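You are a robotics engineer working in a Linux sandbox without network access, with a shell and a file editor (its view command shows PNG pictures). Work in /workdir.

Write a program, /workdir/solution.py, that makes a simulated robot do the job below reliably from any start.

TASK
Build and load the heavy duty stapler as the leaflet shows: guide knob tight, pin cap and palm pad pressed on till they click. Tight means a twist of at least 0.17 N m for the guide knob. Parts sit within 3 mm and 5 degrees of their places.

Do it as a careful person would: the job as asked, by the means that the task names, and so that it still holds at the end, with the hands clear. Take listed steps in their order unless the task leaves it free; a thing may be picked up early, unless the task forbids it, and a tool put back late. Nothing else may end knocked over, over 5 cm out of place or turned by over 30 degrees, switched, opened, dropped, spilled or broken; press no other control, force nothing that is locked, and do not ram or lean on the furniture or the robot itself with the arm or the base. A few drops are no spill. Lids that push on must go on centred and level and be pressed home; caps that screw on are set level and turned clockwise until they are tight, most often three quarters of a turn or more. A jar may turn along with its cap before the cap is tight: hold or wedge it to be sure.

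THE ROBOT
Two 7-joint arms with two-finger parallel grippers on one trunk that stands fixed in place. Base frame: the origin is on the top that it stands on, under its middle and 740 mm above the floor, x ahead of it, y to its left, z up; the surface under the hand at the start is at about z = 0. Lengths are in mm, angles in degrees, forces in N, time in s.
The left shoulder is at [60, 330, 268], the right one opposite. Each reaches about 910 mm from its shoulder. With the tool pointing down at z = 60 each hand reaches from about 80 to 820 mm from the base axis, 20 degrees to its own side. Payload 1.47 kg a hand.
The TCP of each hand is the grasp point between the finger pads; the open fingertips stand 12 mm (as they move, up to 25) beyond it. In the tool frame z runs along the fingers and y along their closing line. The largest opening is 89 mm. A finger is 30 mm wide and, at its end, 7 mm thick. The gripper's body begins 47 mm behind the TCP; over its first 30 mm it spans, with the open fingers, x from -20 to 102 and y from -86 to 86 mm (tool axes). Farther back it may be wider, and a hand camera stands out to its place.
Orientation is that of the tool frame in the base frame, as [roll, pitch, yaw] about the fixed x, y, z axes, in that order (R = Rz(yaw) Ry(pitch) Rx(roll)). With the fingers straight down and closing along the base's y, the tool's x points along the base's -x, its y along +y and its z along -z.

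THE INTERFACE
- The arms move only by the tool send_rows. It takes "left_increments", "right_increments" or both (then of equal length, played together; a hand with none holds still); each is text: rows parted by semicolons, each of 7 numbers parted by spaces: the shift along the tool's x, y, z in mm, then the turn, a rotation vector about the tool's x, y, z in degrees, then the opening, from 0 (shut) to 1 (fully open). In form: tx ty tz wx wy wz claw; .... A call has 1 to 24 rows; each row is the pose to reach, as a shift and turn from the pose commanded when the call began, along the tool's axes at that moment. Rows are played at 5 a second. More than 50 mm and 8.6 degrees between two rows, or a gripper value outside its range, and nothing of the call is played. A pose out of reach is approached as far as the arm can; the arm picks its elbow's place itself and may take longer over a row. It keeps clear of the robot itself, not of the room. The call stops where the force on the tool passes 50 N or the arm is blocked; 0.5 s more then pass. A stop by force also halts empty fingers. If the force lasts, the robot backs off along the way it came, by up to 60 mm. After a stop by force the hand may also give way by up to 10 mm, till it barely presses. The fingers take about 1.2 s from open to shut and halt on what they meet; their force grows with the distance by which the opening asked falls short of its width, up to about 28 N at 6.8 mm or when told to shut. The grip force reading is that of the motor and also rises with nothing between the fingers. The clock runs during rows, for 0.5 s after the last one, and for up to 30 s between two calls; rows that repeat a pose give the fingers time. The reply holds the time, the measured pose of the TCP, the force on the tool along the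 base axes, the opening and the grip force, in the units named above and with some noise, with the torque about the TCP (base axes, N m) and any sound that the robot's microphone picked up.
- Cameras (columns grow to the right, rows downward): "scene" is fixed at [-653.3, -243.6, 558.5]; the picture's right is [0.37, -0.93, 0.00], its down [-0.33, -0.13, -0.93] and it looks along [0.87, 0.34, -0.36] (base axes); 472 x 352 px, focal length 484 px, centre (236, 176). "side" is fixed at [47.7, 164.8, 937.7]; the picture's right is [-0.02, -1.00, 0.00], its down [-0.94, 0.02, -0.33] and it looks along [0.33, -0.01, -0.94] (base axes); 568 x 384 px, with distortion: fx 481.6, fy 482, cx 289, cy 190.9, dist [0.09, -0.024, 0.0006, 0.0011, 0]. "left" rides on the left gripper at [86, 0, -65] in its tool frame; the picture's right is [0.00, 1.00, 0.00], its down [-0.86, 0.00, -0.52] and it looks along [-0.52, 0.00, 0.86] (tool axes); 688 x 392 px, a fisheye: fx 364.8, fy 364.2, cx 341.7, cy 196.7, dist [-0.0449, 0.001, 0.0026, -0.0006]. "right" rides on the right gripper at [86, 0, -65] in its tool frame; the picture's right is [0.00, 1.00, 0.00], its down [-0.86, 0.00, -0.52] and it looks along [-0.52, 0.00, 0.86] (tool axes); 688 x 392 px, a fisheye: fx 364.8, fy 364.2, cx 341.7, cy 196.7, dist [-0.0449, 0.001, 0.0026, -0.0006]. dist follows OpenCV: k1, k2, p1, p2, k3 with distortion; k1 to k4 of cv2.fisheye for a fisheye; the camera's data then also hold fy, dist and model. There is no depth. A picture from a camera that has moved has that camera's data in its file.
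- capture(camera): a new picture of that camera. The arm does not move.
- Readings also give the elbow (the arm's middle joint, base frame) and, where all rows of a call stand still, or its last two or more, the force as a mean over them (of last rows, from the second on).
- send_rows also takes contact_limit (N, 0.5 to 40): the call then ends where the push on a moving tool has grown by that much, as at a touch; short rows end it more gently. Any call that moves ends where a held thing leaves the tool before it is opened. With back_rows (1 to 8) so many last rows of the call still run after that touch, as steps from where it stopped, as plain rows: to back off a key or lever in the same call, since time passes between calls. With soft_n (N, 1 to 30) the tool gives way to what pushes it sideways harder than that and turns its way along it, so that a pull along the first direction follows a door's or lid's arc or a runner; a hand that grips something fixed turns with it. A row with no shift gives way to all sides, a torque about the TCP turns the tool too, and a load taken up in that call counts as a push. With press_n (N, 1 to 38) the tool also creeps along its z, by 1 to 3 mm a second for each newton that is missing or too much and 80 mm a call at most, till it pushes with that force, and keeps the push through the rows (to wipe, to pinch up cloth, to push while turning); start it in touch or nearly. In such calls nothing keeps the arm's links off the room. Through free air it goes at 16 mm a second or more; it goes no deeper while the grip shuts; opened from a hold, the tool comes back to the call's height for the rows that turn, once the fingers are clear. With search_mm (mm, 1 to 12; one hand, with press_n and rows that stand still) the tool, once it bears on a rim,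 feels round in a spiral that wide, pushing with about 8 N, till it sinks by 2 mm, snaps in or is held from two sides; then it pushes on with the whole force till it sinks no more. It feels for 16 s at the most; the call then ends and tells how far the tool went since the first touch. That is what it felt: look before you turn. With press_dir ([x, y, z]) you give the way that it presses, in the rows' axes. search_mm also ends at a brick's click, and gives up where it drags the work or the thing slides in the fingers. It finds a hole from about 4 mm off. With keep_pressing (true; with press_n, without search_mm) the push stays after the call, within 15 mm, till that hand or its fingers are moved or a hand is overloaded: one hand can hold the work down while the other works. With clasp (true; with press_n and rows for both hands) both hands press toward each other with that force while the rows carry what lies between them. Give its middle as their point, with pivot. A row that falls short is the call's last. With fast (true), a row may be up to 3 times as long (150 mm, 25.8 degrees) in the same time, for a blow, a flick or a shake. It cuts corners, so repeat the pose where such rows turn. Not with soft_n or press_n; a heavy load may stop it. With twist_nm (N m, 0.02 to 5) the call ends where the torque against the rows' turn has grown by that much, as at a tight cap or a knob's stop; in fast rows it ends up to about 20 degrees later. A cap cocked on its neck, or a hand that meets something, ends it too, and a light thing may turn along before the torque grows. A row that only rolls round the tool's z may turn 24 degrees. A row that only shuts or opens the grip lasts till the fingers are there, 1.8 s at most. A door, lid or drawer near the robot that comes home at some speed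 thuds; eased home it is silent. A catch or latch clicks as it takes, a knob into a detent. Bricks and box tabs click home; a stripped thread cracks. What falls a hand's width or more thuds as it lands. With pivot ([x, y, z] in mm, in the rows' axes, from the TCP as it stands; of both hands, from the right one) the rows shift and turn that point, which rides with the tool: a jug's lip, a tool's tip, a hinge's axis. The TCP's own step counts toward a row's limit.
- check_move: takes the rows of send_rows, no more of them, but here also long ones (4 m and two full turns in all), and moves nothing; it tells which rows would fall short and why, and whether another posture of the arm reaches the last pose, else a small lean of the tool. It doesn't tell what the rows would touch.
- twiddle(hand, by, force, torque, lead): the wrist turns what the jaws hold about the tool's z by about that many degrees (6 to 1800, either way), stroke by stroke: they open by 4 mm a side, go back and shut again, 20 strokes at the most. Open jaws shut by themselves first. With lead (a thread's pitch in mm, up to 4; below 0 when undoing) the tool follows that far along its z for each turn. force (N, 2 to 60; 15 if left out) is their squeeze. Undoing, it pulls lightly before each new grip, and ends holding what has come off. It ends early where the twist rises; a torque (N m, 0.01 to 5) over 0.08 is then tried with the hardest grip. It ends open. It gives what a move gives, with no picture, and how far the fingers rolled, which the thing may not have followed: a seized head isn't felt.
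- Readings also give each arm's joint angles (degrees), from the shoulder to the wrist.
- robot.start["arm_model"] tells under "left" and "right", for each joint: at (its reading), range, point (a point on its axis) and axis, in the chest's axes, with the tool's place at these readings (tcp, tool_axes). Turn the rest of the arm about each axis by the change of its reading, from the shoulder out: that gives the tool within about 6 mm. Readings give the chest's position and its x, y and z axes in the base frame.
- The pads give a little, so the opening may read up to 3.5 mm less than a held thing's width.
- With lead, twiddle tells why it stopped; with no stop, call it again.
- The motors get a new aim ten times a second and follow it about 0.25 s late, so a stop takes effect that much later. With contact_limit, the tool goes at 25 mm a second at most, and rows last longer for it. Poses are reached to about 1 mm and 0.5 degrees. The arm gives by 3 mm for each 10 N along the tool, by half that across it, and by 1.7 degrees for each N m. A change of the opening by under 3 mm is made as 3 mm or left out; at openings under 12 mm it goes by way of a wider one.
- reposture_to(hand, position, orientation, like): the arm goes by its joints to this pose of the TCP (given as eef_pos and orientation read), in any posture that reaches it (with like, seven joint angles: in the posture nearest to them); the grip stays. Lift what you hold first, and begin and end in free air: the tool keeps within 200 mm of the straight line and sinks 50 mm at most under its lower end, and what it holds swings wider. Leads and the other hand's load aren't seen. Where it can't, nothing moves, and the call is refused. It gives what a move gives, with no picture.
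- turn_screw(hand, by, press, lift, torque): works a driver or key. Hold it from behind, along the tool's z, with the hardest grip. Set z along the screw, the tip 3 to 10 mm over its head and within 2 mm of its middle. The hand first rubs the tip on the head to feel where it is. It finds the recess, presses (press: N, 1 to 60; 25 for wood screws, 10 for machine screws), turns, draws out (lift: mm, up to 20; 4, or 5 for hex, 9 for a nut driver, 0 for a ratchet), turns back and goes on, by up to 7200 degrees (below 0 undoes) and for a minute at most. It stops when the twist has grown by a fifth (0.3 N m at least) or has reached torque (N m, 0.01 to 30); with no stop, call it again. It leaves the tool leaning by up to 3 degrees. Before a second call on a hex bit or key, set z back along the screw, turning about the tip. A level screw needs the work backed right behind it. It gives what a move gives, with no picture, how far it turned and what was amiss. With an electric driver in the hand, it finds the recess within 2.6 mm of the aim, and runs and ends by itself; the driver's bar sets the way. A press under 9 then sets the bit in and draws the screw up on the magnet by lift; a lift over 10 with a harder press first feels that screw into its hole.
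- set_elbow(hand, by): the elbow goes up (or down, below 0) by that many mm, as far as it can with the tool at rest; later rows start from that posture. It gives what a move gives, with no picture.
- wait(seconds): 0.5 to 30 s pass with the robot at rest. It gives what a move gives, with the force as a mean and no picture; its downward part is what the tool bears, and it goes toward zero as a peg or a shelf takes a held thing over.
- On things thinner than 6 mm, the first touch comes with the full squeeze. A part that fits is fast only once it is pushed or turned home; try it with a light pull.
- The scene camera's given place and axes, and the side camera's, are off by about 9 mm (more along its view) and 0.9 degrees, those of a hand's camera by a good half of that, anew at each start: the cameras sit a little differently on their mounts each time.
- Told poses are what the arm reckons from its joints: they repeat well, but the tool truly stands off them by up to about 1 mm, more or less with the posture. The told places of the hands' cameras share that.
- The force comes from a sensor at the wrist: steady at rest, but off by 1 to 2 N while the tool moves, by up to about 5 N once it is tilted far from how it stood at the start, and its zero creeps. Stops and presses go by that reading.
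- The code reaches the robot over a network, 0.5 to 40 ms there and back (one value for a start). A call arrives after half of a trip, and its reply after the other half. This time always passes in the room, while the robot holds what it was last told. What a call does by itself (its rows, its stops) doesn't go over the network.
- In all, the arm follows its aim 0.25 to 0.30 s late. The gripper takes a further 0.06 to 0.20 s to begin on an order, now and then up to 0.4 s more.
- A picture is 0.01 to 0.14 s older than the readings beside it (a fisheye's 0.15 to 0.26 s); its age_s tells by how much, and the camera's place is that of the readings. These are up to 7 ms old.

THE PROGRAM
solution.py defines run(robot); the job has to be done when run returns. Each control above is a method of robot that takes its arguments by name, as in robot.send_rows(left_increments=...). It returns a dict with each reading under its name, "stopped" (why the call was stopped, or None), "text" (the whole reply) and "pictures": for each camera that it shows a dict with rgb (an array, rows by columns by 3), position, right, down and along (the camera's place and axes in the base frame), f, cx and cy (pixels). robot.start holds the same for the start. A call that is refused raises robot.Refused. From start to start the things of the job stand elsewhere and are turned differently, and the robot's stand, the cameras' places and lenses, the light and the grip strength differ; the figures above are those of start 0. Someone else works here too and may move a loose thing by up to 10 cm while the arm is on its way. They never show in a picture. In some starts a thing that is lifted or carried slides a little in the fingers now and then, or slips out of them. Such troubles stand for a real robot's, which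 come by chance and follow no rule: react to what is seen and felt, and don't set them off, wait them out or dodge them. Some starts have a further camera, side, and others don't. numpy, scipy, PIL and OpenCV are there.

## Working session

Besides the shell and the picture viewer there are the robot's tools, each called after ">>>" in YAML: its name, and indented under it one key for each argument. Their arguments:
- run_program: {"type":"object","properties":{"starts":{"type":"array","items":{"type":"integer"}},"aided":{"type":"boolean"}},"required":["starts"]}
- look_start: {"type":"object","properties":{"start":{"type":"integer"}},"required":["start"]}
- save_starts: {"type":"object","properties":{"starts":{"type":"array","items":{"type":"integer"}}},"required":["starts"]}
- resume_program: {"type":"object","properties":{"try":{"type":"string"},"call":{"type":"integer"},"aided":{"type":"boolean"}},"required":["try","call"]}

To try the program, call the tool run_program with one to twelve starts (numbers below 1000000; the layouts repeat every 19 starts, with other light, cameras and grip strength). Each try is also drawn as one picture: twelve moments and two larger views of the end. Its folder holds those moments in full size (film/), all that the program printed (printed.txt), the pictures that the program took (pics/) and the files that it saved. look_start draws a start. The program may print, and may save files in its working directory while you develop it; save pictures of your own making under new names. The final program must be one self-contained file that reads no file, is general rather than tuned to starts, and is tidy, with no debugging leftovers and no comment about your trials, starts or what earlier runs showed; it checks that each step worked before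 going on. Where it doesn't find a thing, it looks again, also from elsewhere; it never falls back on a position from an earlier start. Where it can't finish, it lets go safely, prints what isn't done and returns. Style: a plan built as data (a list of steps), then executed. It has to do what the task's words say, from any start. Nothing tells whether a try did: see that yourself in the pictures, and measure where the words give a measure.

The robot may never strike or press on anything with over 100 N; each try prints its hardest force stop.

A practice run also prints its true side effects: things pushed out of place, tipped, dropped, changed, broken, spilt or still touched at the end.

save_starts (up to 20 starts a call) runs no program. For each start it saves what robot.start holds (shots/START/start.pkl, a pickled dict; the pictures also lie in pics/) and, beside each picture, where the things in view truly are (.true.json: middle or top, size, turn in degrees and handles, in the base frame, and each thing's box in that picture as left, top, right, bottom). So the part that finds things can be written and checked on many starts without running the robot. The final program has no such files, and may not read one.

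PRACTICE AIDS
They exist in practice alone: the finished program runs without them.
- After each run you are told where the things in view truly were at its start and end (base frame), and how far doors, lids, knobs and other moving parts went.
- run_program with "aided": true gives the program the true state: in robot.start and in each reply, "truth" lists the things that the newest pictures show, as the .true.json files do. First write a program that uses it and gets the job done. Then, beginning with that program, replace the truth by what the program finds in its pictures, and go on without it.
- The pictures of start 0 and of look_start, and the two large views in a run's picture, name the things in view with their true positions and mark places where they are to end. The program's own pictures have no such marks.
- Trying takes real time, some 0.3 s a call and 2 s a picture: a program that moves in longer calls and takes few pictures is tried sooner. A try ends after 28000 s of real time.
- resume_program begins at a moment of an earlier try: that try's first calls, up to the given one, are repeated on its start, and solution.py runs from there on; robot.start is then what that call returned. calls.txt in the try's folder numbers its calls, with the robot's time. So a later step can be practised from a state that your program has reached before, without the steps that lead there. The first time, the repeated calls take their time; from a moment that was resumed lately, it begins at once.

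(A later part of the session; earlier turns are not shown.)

```bash
cd /workdir && cat src/50_grasp.py src/60_scene.py src/90_plan.py; cat dev/tools.py dev/h.py dev/go.sh dev/build.sh
```

```text
# ---------------------------------------------------------------- choosing a grasp

HANDY = np.array([-640, -110, 0.0])  # The working hand can turn every way over this spot of the table.


@dataclass
class Pinch:
    """A way to take a part: the fingers close along `across` on its `width`, round `point`.

    depths: how far the fingertips may pass the point.  slides: how far the fingers' middle may lie beside it.
    The first of each is the best.  lean: how far the tool may turn about `across` from the direction `ahead`
    when the part is fitted; below zero, the pinch only serves to turn the part up.
    """
    point: tuple
    across: np.ndarray
    width: float
    depths: tuple
    slides: tuple = (0, -5, 5, -9, 9, -12, 12)
    lean: float = 70
    ahead: tuple = (0, 0, -1)
    rough: bool = False

    def tools(self, fitting):
        """Each tool pose in the part's frame, with its cost."""
        rolls = [roll for roll in range(-170, 181, 10) if abs(roll) <= self.lean or not (fitting or self.rough)]
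        for side, roll, (i, depth), slide in itertools.product(SIDES, rolls, enumerate(self.depths), self.slides):
            along = apply(turn(roll * self.across), self.ahead)
            beside = np.cross(self.across, along)
            place = self.point + (depth - reach_of(self.width)) * along + slide * beside
            yield pose(place, np.c_[side * beside, side * self.across, along]), 6 * i + abs(abs(slide) - self.slides[0])


@dataclass
class Grasp:
    """How to take a part: the tool's pose in the part's frame, and the part's pose where it is let go."""
    cost: float
    tool: np.ndarray
    goal: np.ndarray
    width: float
    opening: float
    rough: bool


def way_out(tool):
    """The direction in which open fingers slide off what is between them: up, and back if one lies under it."""
    return unit(Z - tool[2, 1] * tool[:3, 1] - tool[2, 1] ** 2 * tool[:3, 2])


def awkwardness(tools, points):
    """A cost for each tool pose: for its lean, and a high one where it brings these of its points to the table."""
    lean = angle(tools[:, :3, 2], -Z)
    low = (tools[:, 2, :3] @ points.T).min(1) + tools[:, 2, 3]
    return lean ** 2 / 100 + 4 * (tools[:, 0, 0] - tools[:, 1, 0] + 1.5) + 1000 * ((low < 1) | (lean > 92))


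class Planner:
    """Chooses how to take a part from its place so that the hand is free both there and where it lets go.

    failed: poses of the tool at which it has not got hold of the part.
    """

    def __init__(self, arm, shape, place, bodies, failed):
        self.arm, self.shape, self.place, self.bodies, self.failed = arm, shape, place, bodies, failed
        self.twins = shape.twins[::10 if len(shape.twins) > 10 else 1]

    def free(self, part, tool, width, opening):
        if any(np.all(np.less(apart(tool, other), (12, 18))) for other in self.failed):
            return False
        points = apply(tool, hand_skin(width, opening))
        points = np.vstack([points + back * way_out(tool) for back in (0, 15, 35)])
        if clearance(points, [*self.bodies, (self.shape, part)], 1.0).min() < 1:
            return False
        return all(self.arm.reaches(shift(z=up) @ tool, self.bodies) for up in (0, 100))

    def easiest(self, parts, costs, tool, width, gaps):
        """The cheapest of a part's poses at which the hand is free: its cost, its index and the opening."""
        for cost, k, gap in sorted((cost + 15 * i, k, gap) for k, cost in enumerate(costs) for i, gap in enumerate(gaps)):
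            if cost < 1000 and self.free(parts[k], parts[k] @ tool, width, min(OPEN, width + gap)):
                return cost, k, min(OPEN, width + gap)
        return np.inf, None, None

    def best(self, pinches, goals, goal_costs=0.0, fitting=True):
        """The best grasp by which the part can be brought to one of these poses, or None."""
        sources, options, best = self.place @ self.twins, [], None
        for rank, pinch in enumerate(pinches):
            hull = Solid(hand_skin(pinch.width, pinch.width)).corners
            for tool, cost in pinch.tools(fitting):
                here = awkwardness(sources[:1 if pinch.rough else None] @ tool, hull)
                there = awkwardness(goals @ tool, hull) + goal_costs
                options.append((cost + 10 * rank, here, there, tool, pinch))
        options.sort(key=lambda option: option[0] + option[1].min() + option[2].min())
        for cost, here, there, tool, pinch in options:
            if cost + here.min() + there.min() > (best.cost - 3 if best else 1000):
                break
            here, i, opening = self.easiest(sources, here, tool, pinch.width, (14, 7))
            there, j, _ = self.easiest(goals, there if opening else [], tool, pinch.width, (6,))
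            if cost + here + there < (best.cost if best else 1000):
                best = Grasp(cost + here + there, self.twins[i] @ tool, goals[j] @ inv(self.twins[i]),
                             pinch.width, opening, pinch.rough)
        return best

    def rough_pinches(self):
        """Pinches across the part as it lies, the narrowest first: it may turn in them, but they get it out."""
        ways = np.array([apply(turn(a * Z), X) for a in range(0, 180, 5)]) @ self.place[:3, :3]
        spans = ways @ self.shape.corners.T
        widths, middles = np.ptp(spans, axis=1), (spans.min(1) + spans.max(1)) / 2
        return [Pinch(middles[k] * ways[k], ways[k], round(widths[k]), (4, 0, -3), lean=50,
                      ahead=-self.place[2, :3], rough=True)
                for k in (np.argmin(widths) + np.array([0, 18, 3, -3, 15, 21, 6, -6, 12, 24, 9, 27])) % 36
                if widths[k] < 75]

    def room_at(self, points, far):
        return np.min([shape.distance(apply(inv(place), points), far=far) for shape, place in self.bodies], axis=0)

    def free_spot(self):
        """A spot on the table with room round it, as near to the handiest one as may be."""
        spots = HANDY + grid(range(-120, 61, 20), range(-40, 361, 20), [4])
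        return spots[np.argmax(self.room_at(spots, 90) - 0.2 * norm(spots - HANDY, axis=1))] * (1, 1, 0)

    def to_table(self, pinches, must_turn):
        """The best grasp to set the part on the table: the right way up, nearer to that, or else just in the open."""
        spot, upright, goals, costs = self.free_spot(), self.shape.ups[0], [], []
        must_turn = must_turn or norm(spot - self.place[:3, 3]) < 60
        now = angle(self.place[:3, :3] @ self.twins[:, :3, :3] @ upright, Z).min()
        tilts = [0 * X] + [a * axis for a in (-48, -36, -24, -12, 12, 24, 36, 48) for axis in (X, Y)]
        for up, tilt, drop in itertools.product(self.shape.ups, tilts, (0, 4, 8, 16)):
            gain = now - angle(up, upright)
            cost = 0 if up @ upright > 0.99 else 60 if gain > 40 else 130 if gain > -20 and not must_turn else None
            if cost is not None:
                lie = turn(tilt) @ swing(up, Z)
                place = pose(spot + (drop - apply(lie, self.shape.corners)[:, 2].min()) * Z)
                goals += [place @ turn(facing * Z) @ lie for facing in range(0, 360, 45)]
                short = angle(apply(lie, upright), Z) - angle(up, upright)
                costs += [cost + tilt @ tilt / 6 + 3 * short * (gain > 40) + 8 * drop] * 8
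        outline = self.shape.skin[::len(self.shape.skin) // 60]
        costs = costs + 1000 * np.array([self.room_at(apply(goal, outline) * (1, 1, 0), 20).min() < 20 for goal in goals])
        return self.best(pinches, np.array(goals), costs, fitting=False)


# ---------------------------------------------------------------- what stands where

# Places of the camera from which it takes in the whole bench, each with the tool's facing and lean.
SURVEY = [((-620, 60, 330), 180, 20), ((-560, 230, 330), 180, 25), ((-420, 130, 330), 180, 15),
          ((-200, 130, 330), 180, 28), ((-340, 230, 330), 90, 12), ((-540, 200, 330), 90, 15),
          ((-440, 40, 330), 15, 15), ((-250, 130, 330), 0, 10)]
# Places of the camera as seen from a thing that it looks at, each with the tool's lean.
CLOSE_UPS = [((80, 60, 140), 0), ((15, 0, 160), 15), ((80, -60, 140), 0), ((125, 0, 115), -20)]
FIXTURES = {"robot": ROOM, "base": BASE, "leaflet": LEAFLET, "walls": WALLS,
            "small board": SMALL_BOARD, "long board": LONG_BOARD}
# Spots of the base, each with the facing for close views of it.
ALL_SIDES = [((0, 70, 45), 180), ((0, -70, 45), 180), ((0, -70, 45), 0), ((0, 70, 45), 0)]
SURE, GOOD, LIKELY = 0.65, 0.55, 0.4


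class Scene:
    """The poses of all things, kept up to date through one hand's camera."""

    def __init__(self, hand, parts):
        self.hand, self.shapes = hand, FIXTURES | parts
        self.camera = Camera(hand.readings["pictures"][hand.name], hand.pose)
        self.places, self.fitted, self.surveys = {"robot": TO_BENCH}, [], 0
        self.ruled_out = {}

    def bodies(self, *but):
        return [(self.shapes[name], place) for name, place in self.places.items() if name not in but]

    def search(self, name, views, more=()):
        return Search(self.shapes[name], views, [*self.bodies(name), *more], tumbles=name not in FIXTURES)

    def picture(self):
        hand = self.hand
        hand.call("wait", seconds=0.5)
        return View(self.camera, hand.robot.capture(camera=hand.name)["pictures"][hand.name]["rgb"], hand.pose, hand.width)

    def look(self, eye, facing, lean):
        """A view from there, or None if the hand cannot get there."""
        hand, tool = self.hand, pose(eye) @ downward(facing, lean) @ pose(-self.camera.mount[:3, 3])
        if clearance(apply(tool, hand_skin(0, OPEN)), self.bodies()).min() < 20 or not hand.arm.reaches(tool, self.bodies()):
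            return None
        try:
            hand.travel(tool, self.bodies())
        except NoWay:
            return None
        if hand.opening < OPEN:
            hand.grip(OPEN)
        return self.picture()

    def close_views(self, point, facing=180):
        """Three views of a point from near by and from different sides, with about that facing."""
        views = []
        for scale, aside in sorted(grid([1, 1.2, 1.45, 1.8], [0, -30, -60, -90, -135, -180, 30, 90]),
                                   key=lambda c: c[0] + abs(c[1]) / 300):
            for eye, lean in CLOSE_UPS:
                eye = scale * apply(turn((facing + aside) * Z), eye)
                if all(angle(eye, view.eye - point) > 24 for view in views):
                    views += filter(None, [self.look(point + eye, facing + aside, lean)])
                if len(views) == 3:
                    return views
        raise Trouble("the camera cannot get near")

    def move_base(self, place):
        change = place @ inv(self.places.setdefault("base", place))
        for name in ["base", *self.fitted]:
            self.places[name] = change @ self.places[name]

    def inspect(self, spots):
        """Close views of these spots of the base, which is measured in them; if it has been moved, it is sought."""
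        for _ in range(3):
            base = self.places["base"]
            views = [view for spot, facing in spots for view in self.close_views(apply(base, spot), facing)]
            search = self.search("base", views)
            _, base = max((search.judge(base @ shift(y=y), LEVEL) for y in range(-24, 25, 8)), key=mark_of)
            if all(agreement(BASE, base, search.views[k:k + 3]) > 0.5 for k in range(0, len(views), 3)):
                self.move_base(search.judge(base, LEVEL)[1])
                return views
            self.survey()
        raise Trouble("the base is not to be seen")

    def set_up(self, views, low, high):
        """Learn the table's colour and the camera's mount, and find the things that stay where they are."""
        table = grid(np.arange(-750, -100, 10), np.arange(-130, 0, 10), [0])
        sights = [(view, *view.among(self.bodies()).sees(table)) for view in views]
        self.camera.table = np.median(np.vstack([tones_of(view.rgb)[rows[seen], columns[seen], :2]
                                                 for view, seen, columns, rows in sights]), axis=0)
        fit_fingers(self.camera, views)
        mount = self.camera.mount
        for _, guess in self.search("base", views).scan(low, high, 6, 8):
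            base = fit_mount(self.camera, views, guess, np.geomspace(8, 1.2, 14))
            if self.search("base", views).judge(base, LEVEL)[0] > SURE:
                break
            self.camera.mount = mount
        else:
            raise Trouble("the base is not to be seen")
        self.move_base(base)
        self.places["leaflet"] = find_leaflet(views, self.bodies(), base)
        self.places["walls"] = find_corner(views, self.bodies())

    def calibrate(self, views):
        """Refine the camera's mount on close views of the base."""
        views = views + self.inspect([((0, 60, 40), 0), ((0, -40, 20), 90), ((0, -40, 20), 180)])
        self.move_base(fit_mount(self.camera, views, self.places["base"], np.geomspace(4, 1.2, 8)))

    def survey(self):
        """Look over the whole bench, each time from other places, and find whatever is not where it was."""
        aside = apply(turn(130 * self.surveys * Z), (-50, 0, 25)) * min(self.surveys, 1)
        margin = 60 * min(self.surveys, 2)
        low, high = (-800 - margin, -170, 2), (-20, 400 + margin, 45)
        self.surveys += 1
        views = [view for eye, facing, lean in SURVEY if (view := self.look(eye + aside, facing, lean))]
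        first = "base" not in self.places
        if first:
            self.set_up(views, low, high)
        else:
            search = Search(BASE, views, self.bodies("base", *self.fitted), tumbles=False)
            self.move_base(max(search.judge(self.places["base"], LEVEL), *search.scan(low, high, 6, 4), key=mark_of)[1])
        for name in ("small board", "long board"):
            search = self.search(name, views)
            sightings = search.scan(low, high, 6, 4) + ([] if first else [search.judge(self.places[name], LEVEL)])
            board = max(sightings, key=mark_of)[1]
            self.places[name] = pose(board[:3, 3] * (1, 1, 0)) @ turn(((heading(board[:, 0]) + 90) % 180 - 90) * Z)
        loose = [name for name in self.shapes if name not in FIXTURES and name not in self.fitted]
        for name in loose:
            if name in self.places and self.search(name, views).judge(self.places[name], FREE / 50)[0] < SURE:
                del self.places[name]
        for long in (True, False):
            self.find([name for name in loose if name not in self.places and self.shapes[name].long == long],
                      views, low, np.add(high, 40 * long * Z))
        if first:
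            self.calibrate(views)

    def seek(self, name, views, *where, **how):
        """The best sighting of a part, but for the spots that closer looks have ruled out."""
        search = self.search(name, views)
        for mark, place in search.scan(*where, **how):
            if all(norm(place[:3, 3] - spot) > 20 for spot in self.ruled_out.get(name, [])):
< truncated lines 277-360 >
...       Pinch((0, 0, 0), X, 20, (4, 1), lean=-1)],
         "base", pose(HINGE - 31.5 * X) @ turn(-90 * Y), [(-22, 0, 25), (-22, 0, 0), (-1.8, 0, 0)],
         [Job.take, Job.back_pin, Job.seat, Job.let_go, Job.press_home, Job.stand_back]),
    Step("palm pad", PAD, [Pinch((0, 0, -2.5), X, 38, (3, 1.5))],
         "lever", shift(0, -117, 32.5), [(0, 0, 24), (0, 0, 2)], [Job.review, *LAY_IN, Job.press_home], loose=0),
]


def run(robot):
    job = Job(robot, PLAN)
    job.stand_back()
    job.work()
    left = ", ".join(step.name for step in job.steps_left())
    print(f"Not done: {left}" if left else "The stapler is built and loaded.")
import sys; sys.path.insert(0,'/workdir'); sys.path.insert(0,'/workdir/dev')
import pickle,glob,time,re
import sol
from sol import *
from vis import save,montage,pack,load
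np.set_printoptions(suppress=True,precision=2,linewidth=170)
def calviews(run):
    """views with bundle-adjusted poses"""
    C=pickle.load(open(f'/workdir/dev/cal_{run}_left.pkl','rb'))
    log=[l for l in pickle.load(open(glob.glob(f'/workdir/runs/{run}*/log.pkl')[0],'rb')) if l.get('cam','left')=='left']
    V=[]
    for c,l in zip(C,log):
        tool=pose(l['left_eef_pos'],Rotation.from_euler('xyz',l['left_orientation'],degrees=True).as_matrix())
        V.append(View(Camera(c,tool),c['rgb'],tool,l['left_gripper_width']))
    return V
def overlay(v,items,size=240,half=None,gam=.8,centre=None):
    sh,P=items[0][:2]; px=v.project(apply(P,sh.corners)); c=(px.min(0)+px.max(0))/2 if centre is None else np.array(centre); h=half or (px.max(0)-px.min(0)).max()*.6+6
    s=size/2/h; im=cv2.warpAffine(v.rgb,np.array([[s,0,size/2-s*c[0]],[0,s,size/2-s*c[1]]]),(size,size),flags=cv2.INTER_CUBIC)
    im=(255*(im/255)**gam).astype(np.uint8)
    for k,(sh,P) in enumerate(items):
        p=sh.outline(apply(inv(P),v.eye))[0]
        for u in ((v.project(apply(P,p))-c)*s+size/2).round().astype(int):
            if 0<=u.min() and u.max()<size-1: im[u[1]:u[1]+1+(size>300),u[0]:u[0]+1+(size>300)]=[(0,255,0),(255,0,255),(0,255,255)][min(k,2)]
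    return im
def parfit(make,p0,cases,spreads=(3,2,1.5,1.2,1.2,1.2),leeway=(5,5,5,10,10,10),prior=2.):
    """cases: list of [pose,views,blockers]; fits shape parameters (dict) and the poses"""
    from scipy.spatial import cKDTree
    names=list(p0); p=np.array([p0[n] for n in names],float); n=len(p); ps=p.copy(); P0=[c[0] for c in cases]
    for sp in spreads:
        S=make(**dict(zip(names,p))); D=[make(**dict(zip(names,p+.02*e))) for e in np.eye(n)]
        N=n+6*len(cases); pr=np.r_[np.full(n,prior),np.tile(3/np.square(leeway),len(cases))]; A=np.diag(pr)
        b=pr*np.r_[ps-p,np.concatenate([step_between(c[0],q) for c,q in zip(cases,P0)])]; res=[]
        for k,(P,V,Bl) in enumerate(cases):
            for v in V:
                Q=v.tool@P if Bl=='tool' else P
                m=v.match_edges(S,Q,sp)
                if not m: continue
                J=np.zeros((len(m.points),N)); J[:,n+6*k:n+6*k+6]=m.jacobian(Q[:3,3])@np.kron(np.eye(2),v.tool[:3,:3] if Bl=='tool' else np.eye(3))
                for i,d in enumerate(D):
                    q=apply(Q,d.outline(apply(inv(Q),v.eye))[0]); ds,j=cKDTree(q).query(m.points)
                    J[:,i]=dot(q[j]-m.points,m.rates)/.02*(ds<.06)
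                W=J.T*m.weights(sp); A+=W@J; b+=W@m.offsets; res+=list(m.offsets[m.strengths>.3])
        x=np.linalg.solve(A,b); p+=x[:n]
        for k,c in enumerate(cases): c[0]=nudged(c[0],x[n+6*k:n+6*k+6])
    sd=np.sqrt(np.diag(inv(A)))[:n]
    print(' '.join('%s=%.2f(%.2f)'%t for t in zip(names,p,sd)),'med|r| %.2f'%np.median(np.abs(res)))
    return make(**dict(zip(names,p)))
def desc(P): return '%s yaw %.2f tilt %.2f'%(P[:3,3].round(2),heading(P[:3,0]),angle(P[:3,2],Z))
SH={'stapler base':'BASE','anvil':'ANVIL','paper guide':'GUIDE','guide knob':'KNOB','return spring':'SPRING','staple magazine':'MAGAZINE','copper staple strip':'STRIP','sprung pusher':'PUSHER','stapler lever':'LEVER','hinge pin':'PIN','pin cap':'CAP','palm pad':'PAD','stapler leaflet':'LEAFLET','small parts board':'SMALL_BOARD','long parts board':'LONG_BOARD'}
def tshape(t): return getattr(sol,SH[t['name']])
def tpose(t):
    P=TO_BENCH@pose(t['centre'])@turn(t['yaw']*Z)
    if SH[t['name']] in('BASE','LEAFLET','SMALL_BOARD','LONG_BOARD'): P[2,3]=0
    if t['name']=='hinge pin': P=P@turn(90*X)
    return P
def loadrun(d):
    L=[l for l in pickle.load(open(f'/workdir/runs/{d}/log.pkl','rb')) if l['hand']=='left']
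    for l in L:
        if not l.get('bench'): l['tool']=TO_BENCH@l['tool']
    cam=Camera(L[0]['pic'],L[0]['tool']); V=[View(cam,l['pic']['rgb'],l['tool'],l['width']) for l in L]
    tr={}
    for l,v in zip(L,V):
        v.tag=l['tag']; v.truth=l['truth']
        if l['tag']=='survey':
            for t in l['truth']: tr[(t['name'],tuple(t['centre']))]=t
    return cam,V,list(tr.values())
def wire(v,bodies,size=344,half=172,centre=(344,196)):
    c=np.array(centre,float); s=size/2/half
    im=cv2.warpAffine(v.rgb,np.array([[s,0,size/2-s*c[0]],[0,s,size/2-s*c[1]]]),(size,size),flags=cv2.INTER_CUBIC); im=(255*(im/255)**.8).astype(np.uint8)
    for sh,P in bodies:
        for so in sh.solids:
            for u in ((v.project(apply(P,np.array([r[:3] for r in so.edge_samples(2)])))-c)*s+size/2).round().astype(int):
                if 0<=u.min() and u.max()<size: im[u[1],u[0]]=(0,255,0)
    return im
def loadsv(s):
    cam,V,tr=loadrun(f'007_start{s}'); cam.mount,cam.table,W=pickle.load(open(f'/tmp/sv{s}.pkl','rb'))
    return cam,V,tr,[(getattr(sol,n),P) for n,P in W]
def ortho(v,F,axis,val,ur,vr,s=6,gam=.75):
    u=np.arange(ur[0],ur[1],1/s); w=np.arange(vr[0],vr[1],1/s)[::-1]
    U,V=np.meshgrid(u,w); W=U*0+val
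    P=np.stack({'z':(U,V,W),'x':(W,U,V),'y':(U,W,V)}[axis],-1)
    im=np.mean([cv2.remap(c.rgb,c.project(apply(F,P)).astype(np.float32),None,cv2.INTER_CUBIC) for c in (v if isinstance(v,list) else [v])],0)
    im=(255*(im/255)**gam).astype(np.uint8)
    for a in range(int(np.ceil(ur[0]/5))*5,int(ur[1]),5):
        for b in range(int(np.ceil(vr[0]/5))*5,int(vr[1]),5):
            cv2.circle(im,(int(np.argmin(abs(u-a))),int(np.argmin(abs(w-b)))),int(a%10==0 and b%10==0),(0,255,0),-1)
    for a in range(int(np.ceil(ur[0]/10))*10,int(ur[1]),10): cv2.putText(im,str(a),(int(np.argmin(abs(u-a)))-10,11),0,.38,(255,0,0),1)
    for b in range(int(np.ceil(vr[0]/10))*10,int(vr[1]),10): cv2.putText(im,str(b),(0,int(np.argmin(abs(w-b)))+4),0,.38,(255,0,0),1)
    return im
TN = {'stapler base':'base','staple magazine':'magazine','sprung pusher':'pusher','stapler lever':'lever','copper staple strip':'strip','stapler leaflet':'leaflet','small parts board':'small board','long parts board':'long board'}
SHAPES = FIXTURES | {s.name: s.shape for s in PLAN}; STEP = {s.name: s for s in PLAN}
class Rec:
    """a run logged by dev/h.py"""
    def __init__(s, d):
        s.L = pickle.load(open(glob.glob(f'/workdir/runs/{d.replace("_","_start") if "start" not in d else d}/log.pkl')[0], 'rb')); s.P = s.L.get('pics') or [p for f in sorted(glob.glob(f'/workdir/runs/{d.replace("_","_start")}/chunk_*.pkl')) for p in pickle.load(open(f, 'rb'))]; st = s.L['start']
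        s.hand = Hand(None, 'left', dict(st)); s.sc = Scene(s.hand, {x.name: x.shape for x in PLAN}); s.cam = s.sc.camera; s.told = s.cam.mount
        s.cam.mount, s.cam.table = s.L['mount'], s.L['table']
    def view(s, k):
        p = s.P[k]; v = View(s.cam, cv2.imdecode(p['png'], 1), p['tool'], p['width']); v.truth = p['truth']; return v
    def views(s, ks): return [s.view(k) for k in ks]
    def at(s, k):
        s.sc.places = dict(s.P[k]['places'])
        if s.sc.places.pop('wall', None) is not None: s.sc.places['walls'] = shift(s.sc.places['long board'][0, 3] - 760, 525)
        return s.sc
    def terr(s, k, name, P):
        ts = [t for j in np.atleast_1d(k) for t in s.P[j]['truth'] if TN.get(t['name'], t['name']) in name]
        if not ts: return None
        t = min(ts, key=lambda t: norm(apply(TO_BENCH, t['centre']) - P[:3, 3])); return P[:3, 3] - apply(TO_BENCH, t['centre']) * (1, 1, name not in FIXTURES)
    def find(s, step, by): return [k for k, p in enumerate(s.P) if p['step'] == step and by in p['by']]

# ======== dev harness
import pickle, time, traceback, os, builtins
np.set_printoptions(suppress=True, precision=1, linewidth=200)
cv2.setNumThreads(1)
import ctypes
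    for fn in ('scipy_openblas_set_num_threads64_', 'scipy_openblas_set_num_threads', 'openblas_set_num_threads', 'openblas_set_num_threads64_'):
        if hasattr(ctypes.CDLL(lib), fn): getattr(ctypes.CDLL(lib), fn)(1)
RESUME = None  #R
STOP = None
TN = {'stapler base':'base','staple magazine':'magazine','sprung pusher':'pusher','stapler lever':'lever','copper staple strip':'strip','stapler leaflet':'leaflet','small parts board':'small board','long parts board':'long board'}
class Proxy:
    def __init__(s, r): s.r, s.n, s.start, s.Refused, s.truth, s.t, s.pic = r, 0, dict(r.start), r.Refused, [], 0, 0
    def __getattr__(s, k):
        def f(**a):
            r = getattr(s.r, k)(**a); s.n += 1; s.t = r.get('time_s', s.t)
            if k == 'capture': s.truth = r.get('truth') or []
            else:
                g = lambda h: '%s f%s t%s w%.1f' % (apply(TO_BENCH, r[h+'_eef_pos']), apply(TO_BENCH, r.get(h+'_mean force', r[h+'_ft_force'])), (apply(TO_BENCH, r[h+'_torque'])*100).round(), r[h+'_gripper_width'])
                o = {x: y for x, y in a.items() if 'increments' not in x and x not in ('position', 'orientation', 'like')}
                CL.write('%d t%.0f %s %s %s j%s %s %s %s\n' % (s.n, s.t, k[:6], o or '', g('left'), np.round(r['left_joint angles']).astype(int), 'R ' + g('right') if 'right_increments' in a else '', str(r['stopped'] or '')[:60], r.get('heard', ''))); CL.flush()
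                if 'heard' in r: L('heard', r['heard'])
            return r
        return f
def L(*a): builtins.print('#%d t%.0f p%d' % (PX.n, PX.t, len(PICS)), *a, file=LG, flush=True)
def print(*a):
    if 'TEST' not in str(a): builtins.print('#%d' % PX.n, *a)
    L('PRINT', *a)
def terr(name, P):
    ts = [t for t in PX.truth if TN.get(t['name'], t['name']) in name]
    if not ts: return ''
    t = min(ts, key=lambda t: norm(apply(TO_BENCH, t['centre']) - P[:3, 3])); d = P[:3, 3] - apply(TO_BENCH, t['centre']) + (42*Z if name == 'base' else 0)
    return 'err%s tilt %.0f/%d' % (d, angle(P[:3, 2], Z), t['tilt'])
def after(cls, name, f):
    g = getattr(cls, name)
    def w(s, *a, **k):
        r = g(s, *a, **k); f(s, r, *a); return r
    setattr(cls, name, w); return w
def ori(T): return 'f%d l%d' % (heading(T[:3, 0]) % 360, round(angle(T[:3, 2], -Z)*np.sign(T[2, 0] + 1e-3)))
def run(robot):
    global PX, LG, CL, PICS
    PX = Proxy(robot); LG = open('log.txt', 'w'); CL = open('mycalls.txt', 'w'); PICS = []; t0 = time.time(); first = 0
    if RESUME:
        st = pickle.load(open('/workdir/runs/%s/state_%d.pkl' % RESUME, 'rb')); PX.start = st['start'] | PX.start; PX.start['pictures'] = st['start']['pictures']; PX.n = st['n']; first = RESUME[1]
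    job = Job(PX, PLAN); sc = job.scene; cur = ['']
    after(Scene, 'picture', lambda s, v: PICS.append(dict(png=cv2.imencode('.png', v.rgb)[1], tool=v.tool, width=s.hand.width, truth=PX.truth, step=cur[0], by=[f.name for f in traceback.extract_stack()][-12:-2], places=dict(s.places), mount=s.camera.mount, grasp=job.grasp and job.grasp.tool)))
    def ex(s, r, name, views):
        step = [x for x in PLAN if x.name == name][0]; agreement(step.shape, r[1], s.search(name, views).views); H = s.places.get(step.on, np.eye(4)) @ step.home
        L('examine', name, '%.2f' % r[0], (agreement.last*100).round(), r[1][:3, 3], terr(name, r[1]), 'HOME %s %.1f' % ((r[1]-H)[:3, 3] @ s.places['base'][:3, :3], step.shape.apart(r[1], H)[1]) if norm((r[1]-H)[:3, 3]) < 25 else '')
    after(Scene, 'examine', ex)
    after(Job, 'measure', lambda s, m, step, v: None if m > .5 and s.is_home(step) else L('measure', step.name, '%.2f' % m, s.is_home(step), 'key', apply(sc.places[step.name], step.key) - apply(s.home(step), step.key)))
    after(Scene, 'comb', lambda s, r, name: L('comb', s.places[name][:3, 3]))
    after(Scene, 'move_base', lambda s, r, P: L('base %.2f %.2f %.2f yaw %.2f' % (*P[:3, 3], heading(P[:, 0])), terr('base', P)))
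    after(Scene, 'survey', lambda s, r: L('survey missing', [n for n in s.shapes if n not in s.places], 'cpu %.0f' % time.process_time()))
    after(Planner, 'best', lambda s, g, *a: L('grasp', g and 'c%d w%d/%d %s>%s' % (g.cost, g.width, g.opening, ori(s.place @ g.tool), ori(g.goal @ g.tool))))
    after(Job, 'advance', lambda s, r, step, goal, way, *a: L('advance off', r, 'at', (s.held()-goal)[:3, 3] @ sc.places['base'][:3, :3]))
    after(Job, 'look_at_load', lambda s, r, step: L('load slid %.1f' % r, terr(step.name, s.held()), 'w%.1f' % s.hand.width))
    if 'hook' in globals(): hook(job)
    def dump():
        pickle.dump(dict(start=PX.start, table=sc.camera.table, mount=sc.camera.mount), open('log.pkl', 'wb'))
        for k in range(0, len(PICS), 40):
            if PICS[min(k + 39, len(PICS) - 1)] is not None: pickle.dump(PICS[k:k + 40], open('chunk_%04d.pkl' % k, 'wb'))
            if k + 40 <= len(PICS): PICS[k:k + 40] = [None] * 40
    try:
        if RESUME: sc.places, sc.fitted, sc.surveys, sc.camera.mount, sc.camera.table = st['scene']
        else: job.stand_back()
        job.plan = PLAN[:STOP]; globals()['MOST_TROUBLES'] = 4; job.fastened = set(sc.fitted)
        def left(s, r):
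            if r and r[0].name != cur[0]:
                k = PLAN.index(r[0]); cur[0] = r[0].name; L('STEP', k, cur[0]); dump()
                pickle.dump(dict(start=PX.start, n=PX.n, scene=(sc.places, sc.fitted, sc.surveys, sc.camera.mount, sc.camera.table)), open('state_%d.pkl' % k, 'wb'))
        after(Job, 'steps_left', left)
        while True:
            job.work()
            if not job.steps_left(): print('ALL DONE'); break
            bad = job.steps_left()[0]; print('FAILED', bad.name)
            if 'hook' not in globals() or bad.shape.long or bad.name in ('hinge pin', 'paper guide'): break
            job.plan.remove(bad)
    except Exception: print(traceback.format_exc()[-900:])
    dump()
    print('t%.0f pics %d real %.0f cpu %.0f' % (PX.t, len(PICS), time.time()-t0, time.process_time()))
#!/bin/bash
# go.sh [RUN_S STEP [STOP]]
cd /workdir; bash dev/build.sh dev/h.py $HOOK
if [ -n "$2" ]; then sed -i "s/^RESUME = None  #R/RESUME = ('${1/_/_start}', $2)/" solution.py; grep "STEP $2 " runs/${1/_/_start}/log.txt; fi
if [ -n "$3" ]; then sed -i "s/^STOP = None/STOP = $3/" solution.py; fi
python3 -c "import solution"
#!/bin/bash
# usage: build.sh [dev file appended]
cd /workdir; cat src/*.py > sol.py; cat sol.py "$@" > solution.py; python3 -c "import ast;ast.parse(open('solution.py').read())"
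```

```bash
cd /workdir && sed -n 128,190p src/60_scene.py; cat src/90_plan.py; cat dev/log.sh dev/pl.sh dev/c.sh dev/calls.sh
```

```text
            self.find([name for name in loose if name not in self.places and self.shapes[name].long == long],
                      views, low, np.add(high, 40 * long * Z))
        if first:
            self.calibrate(views)

    def seek(self, name, views, *where, **how):
        """The best sighting of a part, but for the spots that closer looks have ruled out."""
        search = self.search(name, views)
        for mark, place in search.scan(*where, **how):
            if all(norm(place[:3, 3] - spot) > 20 for spot in self.ruled_out.get(name, [])):
                return search.polish((mark, place))
        return -1, place

    def find(self, names, views, low, high):
        """Find these parts; where two claim one spot, the better mark wins and the other is sought again."""
        found = {name: self.seek(name, views, low, high, 4, 5) for name in names}
        while found:
            name = max(found, key=lambda name: found[name][0])
            mark, place = found.pop(name)
            if mark > LIKELY:
                self.places[name] = place
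                for other, (mark, there) in found.items():
                    if mark < SURE or self.shapes[name].distance(apply(inv(place) @ there, self.shapes[other].skin)).min() < 0:
                        found[other] = self.seek(other, views, low, high, 4, 5)

    def examine(self, name, views):
        """The mark and pose of a part, from close views of where it should be."""
        search, place = self.search(name, views), self.places[name]
        reach = np.array([1, 1, 0]) * self.shapes[name].radius + (20, 20, 30)
        sightings = [search.judge(place, leeway) for leeway in (LEVEL, FREE)]
        sightings += search.scan(np.maximum(place[:3, 3] - reach, (-1e4, -1e4, 1)), place[:3, 3] + reach,
                                 max(2, reach[0] / 40), 1, by_edges=True)
        return search.polish(max(sightings, key=mark_of))

    def comb(self, name):
        """Search the stapler itself for a part that may have fallen on it."""
        views = self.inspect([(np.add(spot, 50 * self.shapes[name].long * Z), facing) for spot, facing in ALL_SIDES])
        corners = apply(self.places["base"], grid([-60, 60], [-160, 150], [2, 100]))
        self.places[name] = self.seek(name, views, corners.min(0), corners.max(0), 3, 5, by_edges=True)[1]

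    def locate(self, name):
        """Find out just where a part is.  A doubtful sighting counts once other places were searched in vain."""
        sightings = []
        for look_about, needed in ((lambda: None, GOOD), (self.survey, 0.5), (lambda: self.comb(name), 0.45),
                                   (self.survey, LIKELY), (self.survey, LIKELY)):
            self.ruled_out = {name: [place[:3, 3] for _, place in sightings]}
            look_about()
            if name in self.places:
                views = [view for spot in self.shapes[name].spots
                         for view in self.close_views(apply(self.places[name], spot))]
                sightings.append(self.examine(name, views))
                del self.places[name]
            if sightings and max(sightings, key=mark_of)[0] > needed:
                self.places[name] = max(sightings, key=mark_of)[1]
                return
        raise Trouble("it is not to be seen")

# ---------------------------------------------------------------- the plan

LAY_IN = [Job.take, Job.seat, Job.let_go]
STRIP_PINCHES = [Pinch((0, 0, 5), X, 13, (3.5,)), Pinch((0, 0, 0), Y, 45, (4, 1, -2, -4))]
STRIP_WAY = [(0, 2.5, 36), (0, 2.5, 4), (0, 0, 4), (0, 0, 0)]

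PLAN = [
    Step("anvil", ANVIL, [Pinch((0, 0, 0), Y, 26, (3, 1.5, 0)), Pinch((0, 0, 0), X, 36, (3, 1.5, 0))],
         "base", shift(0, -124, 23), [(0, 0, 22), (0, 0, 0)], LAY_IN),
    Step("paper guide", GUIDE, [Pinch((0, 0, -4), X, 80, (4, 1)), Pinch((0, 0, -2), Y, 28, (1.8,), (0, -26, 26))],
         "base", shift(0, -78, 23), [(0, 0, 30), (0, 0, 0)], LAY_IN),
    Step("guide knob", KNOB, [Pinch((0, 0, 7), X, 25.4, (9, 5, 2), (0,), lean=0), Pinch((0, 0, 7), X, 25.4, (5, 2, 0), lean=-1)],
         "base", shift(0, -78, 35), [(0, 0, 25), (0, 0, 6)],
         [Job.take, Job.seat, Job.screw_tight, Job.let_go]),
    Step("return spring", SPRING, [Pinch((0, 0, 6), X, 18, (7, 4))],
         "base", shift(0, -51, 36), [(0, 0, 30), (0, 0, 0)], LAY_IN, loose=0),
    Step("magazine", MAGAZINE,
         [Pinch((0, y, -3.5), X, 22, (6, 3, 0)) for y in (0, -35, 35, -70, 70)]
         + [Pinch((0, -128.2, 10), Y, 13.5, (9, 5), lean=-1), Pinch((0, 0, -3.5), Z, 13, (8, 4, 0, -4), lean=-1, ahead=X)],
         "base", shift(0, 0, 64), [(0, -1.5, 40), (0, -1.5, 15), (0, -1.5, 5), (0, 0, 5), (0, 0, 0)], LAY_IN,
         key=(0, 118, 4)),
    Step("front strip", STRIP, STRIP_PINCHES, "magazine", shift(0, -98.2, 3), STRIP_WAY, LAY_IN),
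    Step("rear strip", STRIP, STRIP_PINCHES, "magazine", shift(0, -52.8, 3), STRIP_WAY, LAY_IN, loose=2),
    Step("pusher", PUSHER, [Pinch((0, -21, 5), X, 13, (3.5,)), Pinch((0, 0, -4.5), Y, 72, (4, 1, -2))],
         "magazine", shift(0, 6.2, 3.5), [(0, 2.5, 34), (0, 2.5, 14), (0, 0, 14), (0, 0, 0)], LAY_IN, loose=3),
    Step("lever", LEVER,
         [Pinch((0, y, 7 - 0.1 * y), X, 33, (8, 5, 2)) for y in (0, -40, 40, -75)]
         + [Pinch((0, y, 7.2 - 0.1 * y), unit((0, 0.1, 1)), width, (4, 0, -4), (0,), lean=20, ahead=side * X)
            for y, width in ((17, 14.5), (-55, 15)) for side in SIDES]
         + [Pinch((0, -27, -12), Y, 12, (14, 8, 0), lean=-1), Pinch((0, 120, -20), Y, 35, (14, 8, 0), lean=-1)],
         "base", shift(0, -2.5, 89), [(0, 0, 42), (0, 0, 11), (0, 0, 0)], [Job.review, *LAY_IN],
         key=(0, 120.5, -21), loose=4),
    Step("hinge pin", PIN, [Pinch((0, 0, 28.5), X, 18.6, (8, 5), (12,), lean=20, ahead=Y),
                            Pinch((0, 0, 2), X, 7.6, (3, 1.5), lean=-1)],
         "base", pose(HINGE + 1.6 * X) @ turn(90 * Y), [(68, 0, 30), (68, 0, 0), (0, 0, 0)], LAY_IN),
    Step("pin cap", CAP, [Pinch((0, 0, 2), X, 20, (5,), (10, -10, 0), lean=90),
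                          Pinch((0, 0, 0), X, 20, (4, 1), lean=-1)],
         "base", pose(HINGE - 31.5 * X) @ turn(-90 * Y), [(-22, 0, 25), (-22, 0, 0), (-1.8, 0, 0)],
         [Job.take, Job.back_pin, Job.seat, Job.let_go, Job.press_home, Job.stand_back]),
    Step("palm pad", PAD, [Pinch((0, 0, -2.5), X, 38, (3, 1.5))],
         "lever", shift(0, -117, 32.5), [(0, 0, 24), (0, 0, 2)], [Job.review, *LAY_IN, Job.press_home], loose=0),
]


def run(robot):
    job = Job(robot, PLAN)
    job.stand_back()
    job.work()
    left = ", ".join(step.name for step in job.steps_left())
    print(f"Not done: {left}" if left else "The stapler is built and loaded.")
#!/bin/bash
# log.sh RUN [FROM TO]
awk -v a=${2:-0} -v b=${3:-99999} '{n=substr($1,2)+0} n>=a && n<=b' /workdir/runs/${1/_/_start}/log.txt | sed "s/ t[0-9]* p/ p/; s/\[ */[/g; s/\. / /g; s/\.\]/]/g; s/  */ /g; s/ tilt 0\/0//; s/-0\([] ]\)/0\1/g; s/examine/ex/; s/advance off/adv/;s/\[0 0 0\] at/at/" | cut -c1-150
#!/bin/bash
# pl.sh NNN_S STEPFROM STEPTO [N]: log of steps without base lines
awk -v a="STEP $2 " -v b="STEP $3 " 'index($0,a){f=1} index($0,b){f=0} f' /workdir/runs/${1/_/_start}/log.txt | grep -v " base " | sed "s/ t[0-9]* p/ p/; s/\[ */[/g; s/\. / /g; s/\.\]/]/g; s/ \]/]/g; s/  */ /g; s/examine/ex/; s/advance off/adv/; s/ tilt 0\/0//; s/\[0 0 0\] at/at/; s/ cpu.*//" | cut -c1-120 | head -${4:-40}
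#!/bin/bash
# c.sh NNN_S FROM TO : compact calls
/workdir/dev/calls.sh $1 $2 $3 400 | sed 's/ t[0-9]* send_r//; s/ t[0-9]* / /; s/stopped in row/S/; s/j\[[^]]*\] //; s/(left hand).*//; s/-0\([] ]\)/0\1/g; s/ \]/]/g; s/\.\]/]/g' | cut -c1-${4:-130}
#!/bin/bash
# calls.sh RUN FROM TO
awk -v a=$2 -v b=$3 '$1>=a && $1<=b' /workdir/runs/${1/_/_start}/mycalls.txt | sed "s/  */ /g; s/{'seconds': 0\.[56]}//; s/'contact_limit'/cl/; s/{'hand': 'left'}//; s/\[ /[/g; s/\. /  /g; s/  */ /g" | cut -c1-${4:-200}
```

```bash
cd /workdir && for s in 1187 1249 1285 1167; do echo == $s; dev/pl.sh 032_$s 10 12 40; done 2>&1 | cut -c1-190
```

```text
== 1187
#881 p121 STEP 10 pin cap
#895 p124 ex pin cap 1.04 [66 72 0] [-460.1 157 16.9] err[-0.5 -0 0.9] 
#895 p124 grasp c48 w20/34 f77 l40>f172 l-51
#916 p126 load slid 0.1 err[-1 -0.8 0.4] tilt 90/90 w20.1
#918 p126 adv at [-0.1 0.3 0]
#919 p126 adv at [1.3 -0.4 -0]
#933 p126 heard snap
#957 p129 ex pin cap 0.42 [24 0 1] [-370.5 255.5 68.4] err[-0 0.9 0.4] tilt 90/90 HOME [0.2 0.1 0.5] 178.7
#957 p129 measure pin cap 0.37 True key [-0.2 0.1 -0.1]
#957 p129 PRINT pin cap: it is not seen in its place
#974 p132 ex pin cap 0.40 [23 0 1] [-370.6 255.5 68.4] err[-0.1 0.9 0.4] tilt 90/90 HOME [0.2 0.1 0.5] 179.7
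#1001 p139 survey missing ['pin cap']
#1066 p151 comb [-334.9 139.3 25.8]
#1082 p154 ex pin cap 0.20 [11 0 0] [-332.2 139.8 26.4] err[38.3 -114.8 -41.6] tilt 0/90 
#1113 p162 survey missing ['pin cap']
#1141 p169 survey missing ['pin cap']
#1141 p169 PRINT pin cap: it is not to be seen
#1170 p176 survey missing ['pin cap']
#1201 p184 survey missing ['pin cap']
#1266 p196 comb [-371.1 255.1 68]
#1284 p199 ex pin cap 0.41 [24 0 0] [-370.5 255.2 68.7] err[0 0.6 0.7] tilt 90/90 HOME [0.6 -0.4 0.5] 179.9
#1312 p206 survey missing []
#1326 p209 ex pin cap -0.44 [1 -95 0] [-80.4 332.9 7.3] err[290.1 78.3 -60.7] tilt 0/90 
#1389 p221 ex hinge pin 0.45 [39 12 0] [-337 256.7 67.8] err[-0.4 -0.7 -0.2] tilt 90/90 HOME [1 -1.2 -0.3] 2.1
#1389 p221 measure hinge pin 0.44 True key [1 -0.7 -0.3]
#1389 p221 ex pin cap 0.89 [53 16 0] [-371.1 255 67.9] err[-0.5 0.5 -0.1] tilt 90/90 HOME [-0.1 -0.5 -0.3] 1.2
#1389 p221 STEP 11 palm pad
#1465 p236 ex palm pad 1.08 [64 84 0] [-434.3 97.8 16.3] err[-0.1 0.3 0.3] 
#1465 p236 grasp c0 w38/52 f141 l0>f134 l0
#1475 p238 load slid 0.1 err[-0.4 0.3 0] w37.5
#1477 p238 adv at [-0 0.3 -0.3]
#1499 p238 heard snap
#1523 p241 ex palm pad 1.24 [74 71 0] [-323.9 20.4 121.5] err[-0 0.6 0.5] HOME [-0.3 0.1 1] 1.2
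#1523 p241 PRINT ALL DONE
#1523 p241 PRINT t2164 pics 241 real 3103
== 1249
#977 p130 STEP 10 pin cap
#989 p133 ex pin cap 1.07 [61 89 0] [-438.6 138.6 16.2] err[0.6 0.7 0.2] 
#989 p133 grasp c48 w20/34 f85 l40>f174 l-51
#1010 p135 load slid 0.1 err[0.6 0.6 -0.9] tilt 90/90 w20.0
#1012 p135 adv at [-0.5 0.2 -0.3]
#1013 p135 adv at [0.5 -0.1 -0.2]
#1035 p135 heard snap
#1061 p138 ex pin cap 0.34 [20 0 1] [-388.2 252.6 68] err[0 1.6 0] tilt 90/90 HOME [-1 1.3 0.6] 1.1
#1061 p138 measure pin cap 0.31 True key [-0.8 0.7 -0.1]
#1061 p138 PRINT pin cap: it is not seen in its place
#1078 p141 ex pin cap 0.29 [16 0 0] [-387.6 252.3 68.5] err[0.6 1.3 0.5] tilt 90/90 HOME [-0.4 1 1.1] 179.4
#1106 p148 survey missing ['pin cap']
#1174 p160 comb [-340.7 142.8 78]
#1192 p163 ex pin cap 0.16 [12 0 0] [-346.8 149.1 77.6] err[41.4 -101.9 9.6] tilt 0/90 
#1223 p171 survey missing ['pin cap']
#1251 p178 survey missing []
#1268 p181 ex pin cap -0.41 [1 -88 0] [-94.9 327 8.8] err[293.3 76 -59.2] tilt 0/90 
#1268 p181 PRINT pin cap: it is not to be seen
#1298 p188 survey missing ['pin cap']
#1329 p196 survey missing ['pin cap']
#1397 p208 comb [-337.3 88.1 34.3]
#1415 p211 ex pin cap 0.52 [45 0 0] [-337.1 88.6 34.3] err[51.1 -162.4 -33.7] tilt 0/90 
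#1482 p223 ex hinge pin 0.43 [29 23 8] [-353.8 256.3 67.8] err[0.5 1.1 -0.2] tilt 90/90 HOME [0.9 0.8 -0.2] 1.2
#1482 p223 measure hinge pin 0.42 True key [0.7 0.6 -0.3]
#1500 p226 ex pin cap 0.54 [46 0 0] [-336.9 88.4 34.2] err[51.3 -162.6 -33.8] tilt 0/90 
#1529 p233 survey missing []
#1546 p236 ex pin cap -0.43 [1 -91 0] [-101 323.9 7.1] err[287.2 72.8 -60.9] tilt 0/90 
#1546 p236 grasp None
#1546 p236 grasp None
#1546 p236 grasp None
#1546 p236 PRINT pin cap: there is no room to take it
#1566 p239 ex pin cap 0.37 [35 0 0] [-337.4 88.3 34.9] err[50.8 -162.7 -33.1] tilt 0/90 
#1592 p246 survey missing ['pin cap']
#1661 p258 comb [-387.8 252.3 67.7]
#1679 p261 ex pin cap 0.33 [24 0 0] [-350.9 267.1 68.5] err[37.3 16.1 0.5] tilt 0/90 
#1710 p269 survey missing ['pin cap']
#1738 p276 survey missing []
#1755 p279 ex pin cap -0.44 [1 -95 0] [-65 323.5 8.7] err[323.2 72.4 -59.3] tilt 0/90 
#1755 p279 PRINT pin cap: it is not to be seen
#1757 p279 PRINT FAILED pin cap
== 1285
#962 p121 STEP 10 pin cap
#976 p124 ex pin cap 1.08 [65 81 0] [-407.2 142.9 16.6] err[0.1 0 0.6] 
#976 p124 grasp c48 w20/34 f75 l40>f163 l-51
#997 p126 load slid 0.3 err[-0.4 0.1 -0.3] tilt 90/90 w20.0
#999 p126 adv at [0.2 0.3 0.1]
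#1000 p126 adv at [0.9 0.2 0.1]
#1021 p126 heard snap
#1045 p129 ex pin cap 0.44 [26 0 0] [-309.3 267.8 66.9] err[0.4 0.5 -1.1] tilt 90/90 HOME [-0.4 0.4 -0.7] 1.8
#1045 p129 measure pin cap 0.39 True key [-0.4 0.4 -0.8]
#1045 p129 PRINT pin cap: it is not seen in its place
#1058 p132 ex pin cap 0.40 [23 0 0] [-309.3 267.8 68.6] err[0.4 0.6 0.6] tilt 90/90 HOME [-0.5 0.4 0.9] 178.6
#1085 p139 survey missing []
#1098 p142 ex pin cap 0.17 [13 -1 0] [-73.8 337 47.6] err[235.9 69.7 -20.4] tilt 64/90 
#1161 p154 comb [-289.6 157.8 77.6]
#1176 p157 ex pin cap 0.45 [30 0 0] [-287.7 161.3 75.9] err[22 -106 7.9] tilt 0/90 
#1208 p165 survey missing ['pin cap']
#1269 p177 ex hinge pin 0.44 [33 12 8] [-275.7 266 67.7] err[0.1 1.5 -0.3] tilt 90/90 HOME [0.4 0.8 -0.3] 1.9
#1269 p177 measure hinge pin 0.41 True key [0.5 0.4 -0.3]
#1284 p180 ex pin cap 0.43 [29 0 0] [-287.1 161.8 75.2] err[22.6 -105.5 7.2] tilt 0/90 
#1313 p187 survey missing []
#1327 p190 ex pin cap 0.25 [16 0 0] [-307.7 267.8 67] err[2 0.5 -1] tilt 0/90 HOME [1.7 0.4 -1.9] 90.0
#1389 p202 comb [-290.4 97.2 37.4]
#1401 p205 ex pin cap 0.37 [38 0 0] [-290.2 97 44] err[19.5 -170.2 -24] tilt 0/90 
#1428 p212 survey missing ['pin cap']
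#1428 p212 grasp None
#1428 p212 grasp None
#1428 p212 grasp None
#1428 p212 PRINT pin cap: there is no room to take it
#1461 p220 survey missing ['pin cap']
#1489 p227 survey missing []
#1502 p230 ex pin cap 0.08 [11 36 25] [-278.7 294.3 5.2] err[31 27 -62.8] tilt 0/90 
#1561 p242 comb [-309.7 267.7 67.7]
#1576 p245 ex pin cap 0.41 [24 0 0] [-309.2 267.8 67.2] err[0.5 0.5 -0.8] tilt 90/90 HOME [0 -0 -1] 1.7
#1603 p252 survey missing ['pin cap']
#1664 p264 ex hinge pin 0.43 [40 12 4] [-275.7 265.4 67.6] err[0.1 0.9 -0.4] tilt 90/90 HOME [0.4 0.3 -0.3] 0.9
#1664 p264 measure hinge pin 0.42 True key [0.4 0.1 -0.4]
#1664 p264 ex pin cap 0.79 [48 18 0] [-309.7 268 67.5] err[0.1 0.7 -0.5] tilt 90/90 HOME [-0.5 0.2 -0.4] 0.8
#1664 p264 STEP 11 palm pad
#1743 p279 ex palm pad 1.05 [59 88 0] [-371.9 89.7 13.8] err[0.8 -0.1 0.8] tilt 20/19 
#1743 p279 grasp c15 w38/52 f170 l-4>f125 l-20
== 1167
#978 p144 STEP 10 pin cap
#991 p147 ex pin cap 1.12 [66 87 0] [-457.2 143.2 16.7] err[-0.4 0.4 0.7] 
#991 p147 grasp c47 w20/34 f86 l40>f165 l-51
#1012 p149 load slid 0.0 err[0 -0.1 -0.3] tilt 90/90 w20.0
#1014 p149 adv at [0.5 0.2 1]
#1015 p149 adv at [1.1 -0.6 0.1]
#1023 p149 PRINT pin cap: the left hand was stopped: stopped in row 1 (left hand): the force on the tool passed its limi
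#1043 p152 ex pin cap 0.98 [52 86 2] [-389.9 296.9 10.3] err[-0.3 0.6 2.3] tilt 0/180 
#1134 p171 survey missing []
#1196 p183 ex hinge pin 0.62 [40 11 0] [-340.8 270.1 68.1] err[0 -0 0.1] tilt 90/90 HOME [0.3 -0.2 -0.3] 0.1
#1214 p186 ex pin cap 0.81 [46 78 12] [-389.8 296.9 9.8] err[-0.1 0.6 1.8] tilt 0/180 
#1214 p186 grasp c102 w20/27 f179 l0>f86 l90
#1236 p188 load slid 0.7 err[-1.4 0.9 0.7] tilt 90/90 w18.5
#1238 p188 adv at [-0.3 -0.2 0.2]
#1241 p189 load slid 0.1 err[-1.7 0.6 1.2] tilt 90/90 w18.5
#1293 p189 adv [0.2 3.5 2.3] at [-1.5 3.4 2.7]
#1339 p189 PRINT pin cap: the left hand was stopped: stopped in row 3 (right hand): the arm was blocked; the commanded p
#1376 p197 survey missing []
#1391 p200 ex pin cap 0.91 [56 74 2] [-429.6 290.2 10.6] err[-0.4 -0.5 0.6] tilt 90/88 
#1454 p212 ex hinge pin 0.23 [22 30 0] [-312.9 269.6 39.6] err[23 0.2 -28.4] tilt 10/90 
#1454 p212 measure hinge pin 0.09 True key [0.7 0.2 -0.5]
#1470 p215 ex pin cap 0.92 [55 76 2] [-429.6 290.3 10.6] err[-0.4 -0.3 0.6] tilt 90/88 
#1470 p215 grasp None
#1470 p215 grasp c153 w20/27 f238 l10>f135 l0
#1500 p219 ex pin cap 1.03 [60 91 3] [-640.2 -109.6 10.3] err[-0.3 -0 0.3] tilt 90/88 
#1500 p219 grasp c11 w20/34 f134 l0>f357 l10
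#1520 p221 load slid 0.3 err[-0.1 0.3 0.7] tilt 91/89 w19.5
#1524 p222 load slid 0.0 err[-0.1 0.6 1] tilt 92/90 w19.5
#1595 p222 adv [7.8 -3.2 -0] at [7.2 -1.9 1.2]
#1598 p223 load slid 0.2 err[-0.2 -0.1 0.5] tilt 90/88 w19.5
#1620 p223 adv [0.1 1.1 15.3] at [0.2 1.3 15.1]
#1643 p223 PRINT pin cap: it did not click
#1660 p226 ex pin cap 0.40 [23 0 0] [-367.8 272.2 92.2] err[36 -12.8 84.2] tilt 90/180 
#1689 p233 survey missing []
#1703 p236 ex pin cap 0.97 [58 76 0] [-404 284.6 9.7] err[-0.2 -0.4 1.7] tilt 0/180 
#1766 p248 ex hinge pin 0.70 [43 26 0] [-324.4 270.1 67.3] err[0.2 0.7 -0.7] tilt 90/89 HOME [11 0.1 -0.8] 2.0
#1766 p248 measure hinge pin 0.70 False key [11 -0.7 -0.8]
#1766 p248 PRINT pin cap: the hinge pin has left its place
#1766 p248 STEP 9 hinge pin
#1795 p255 survey missing []
```

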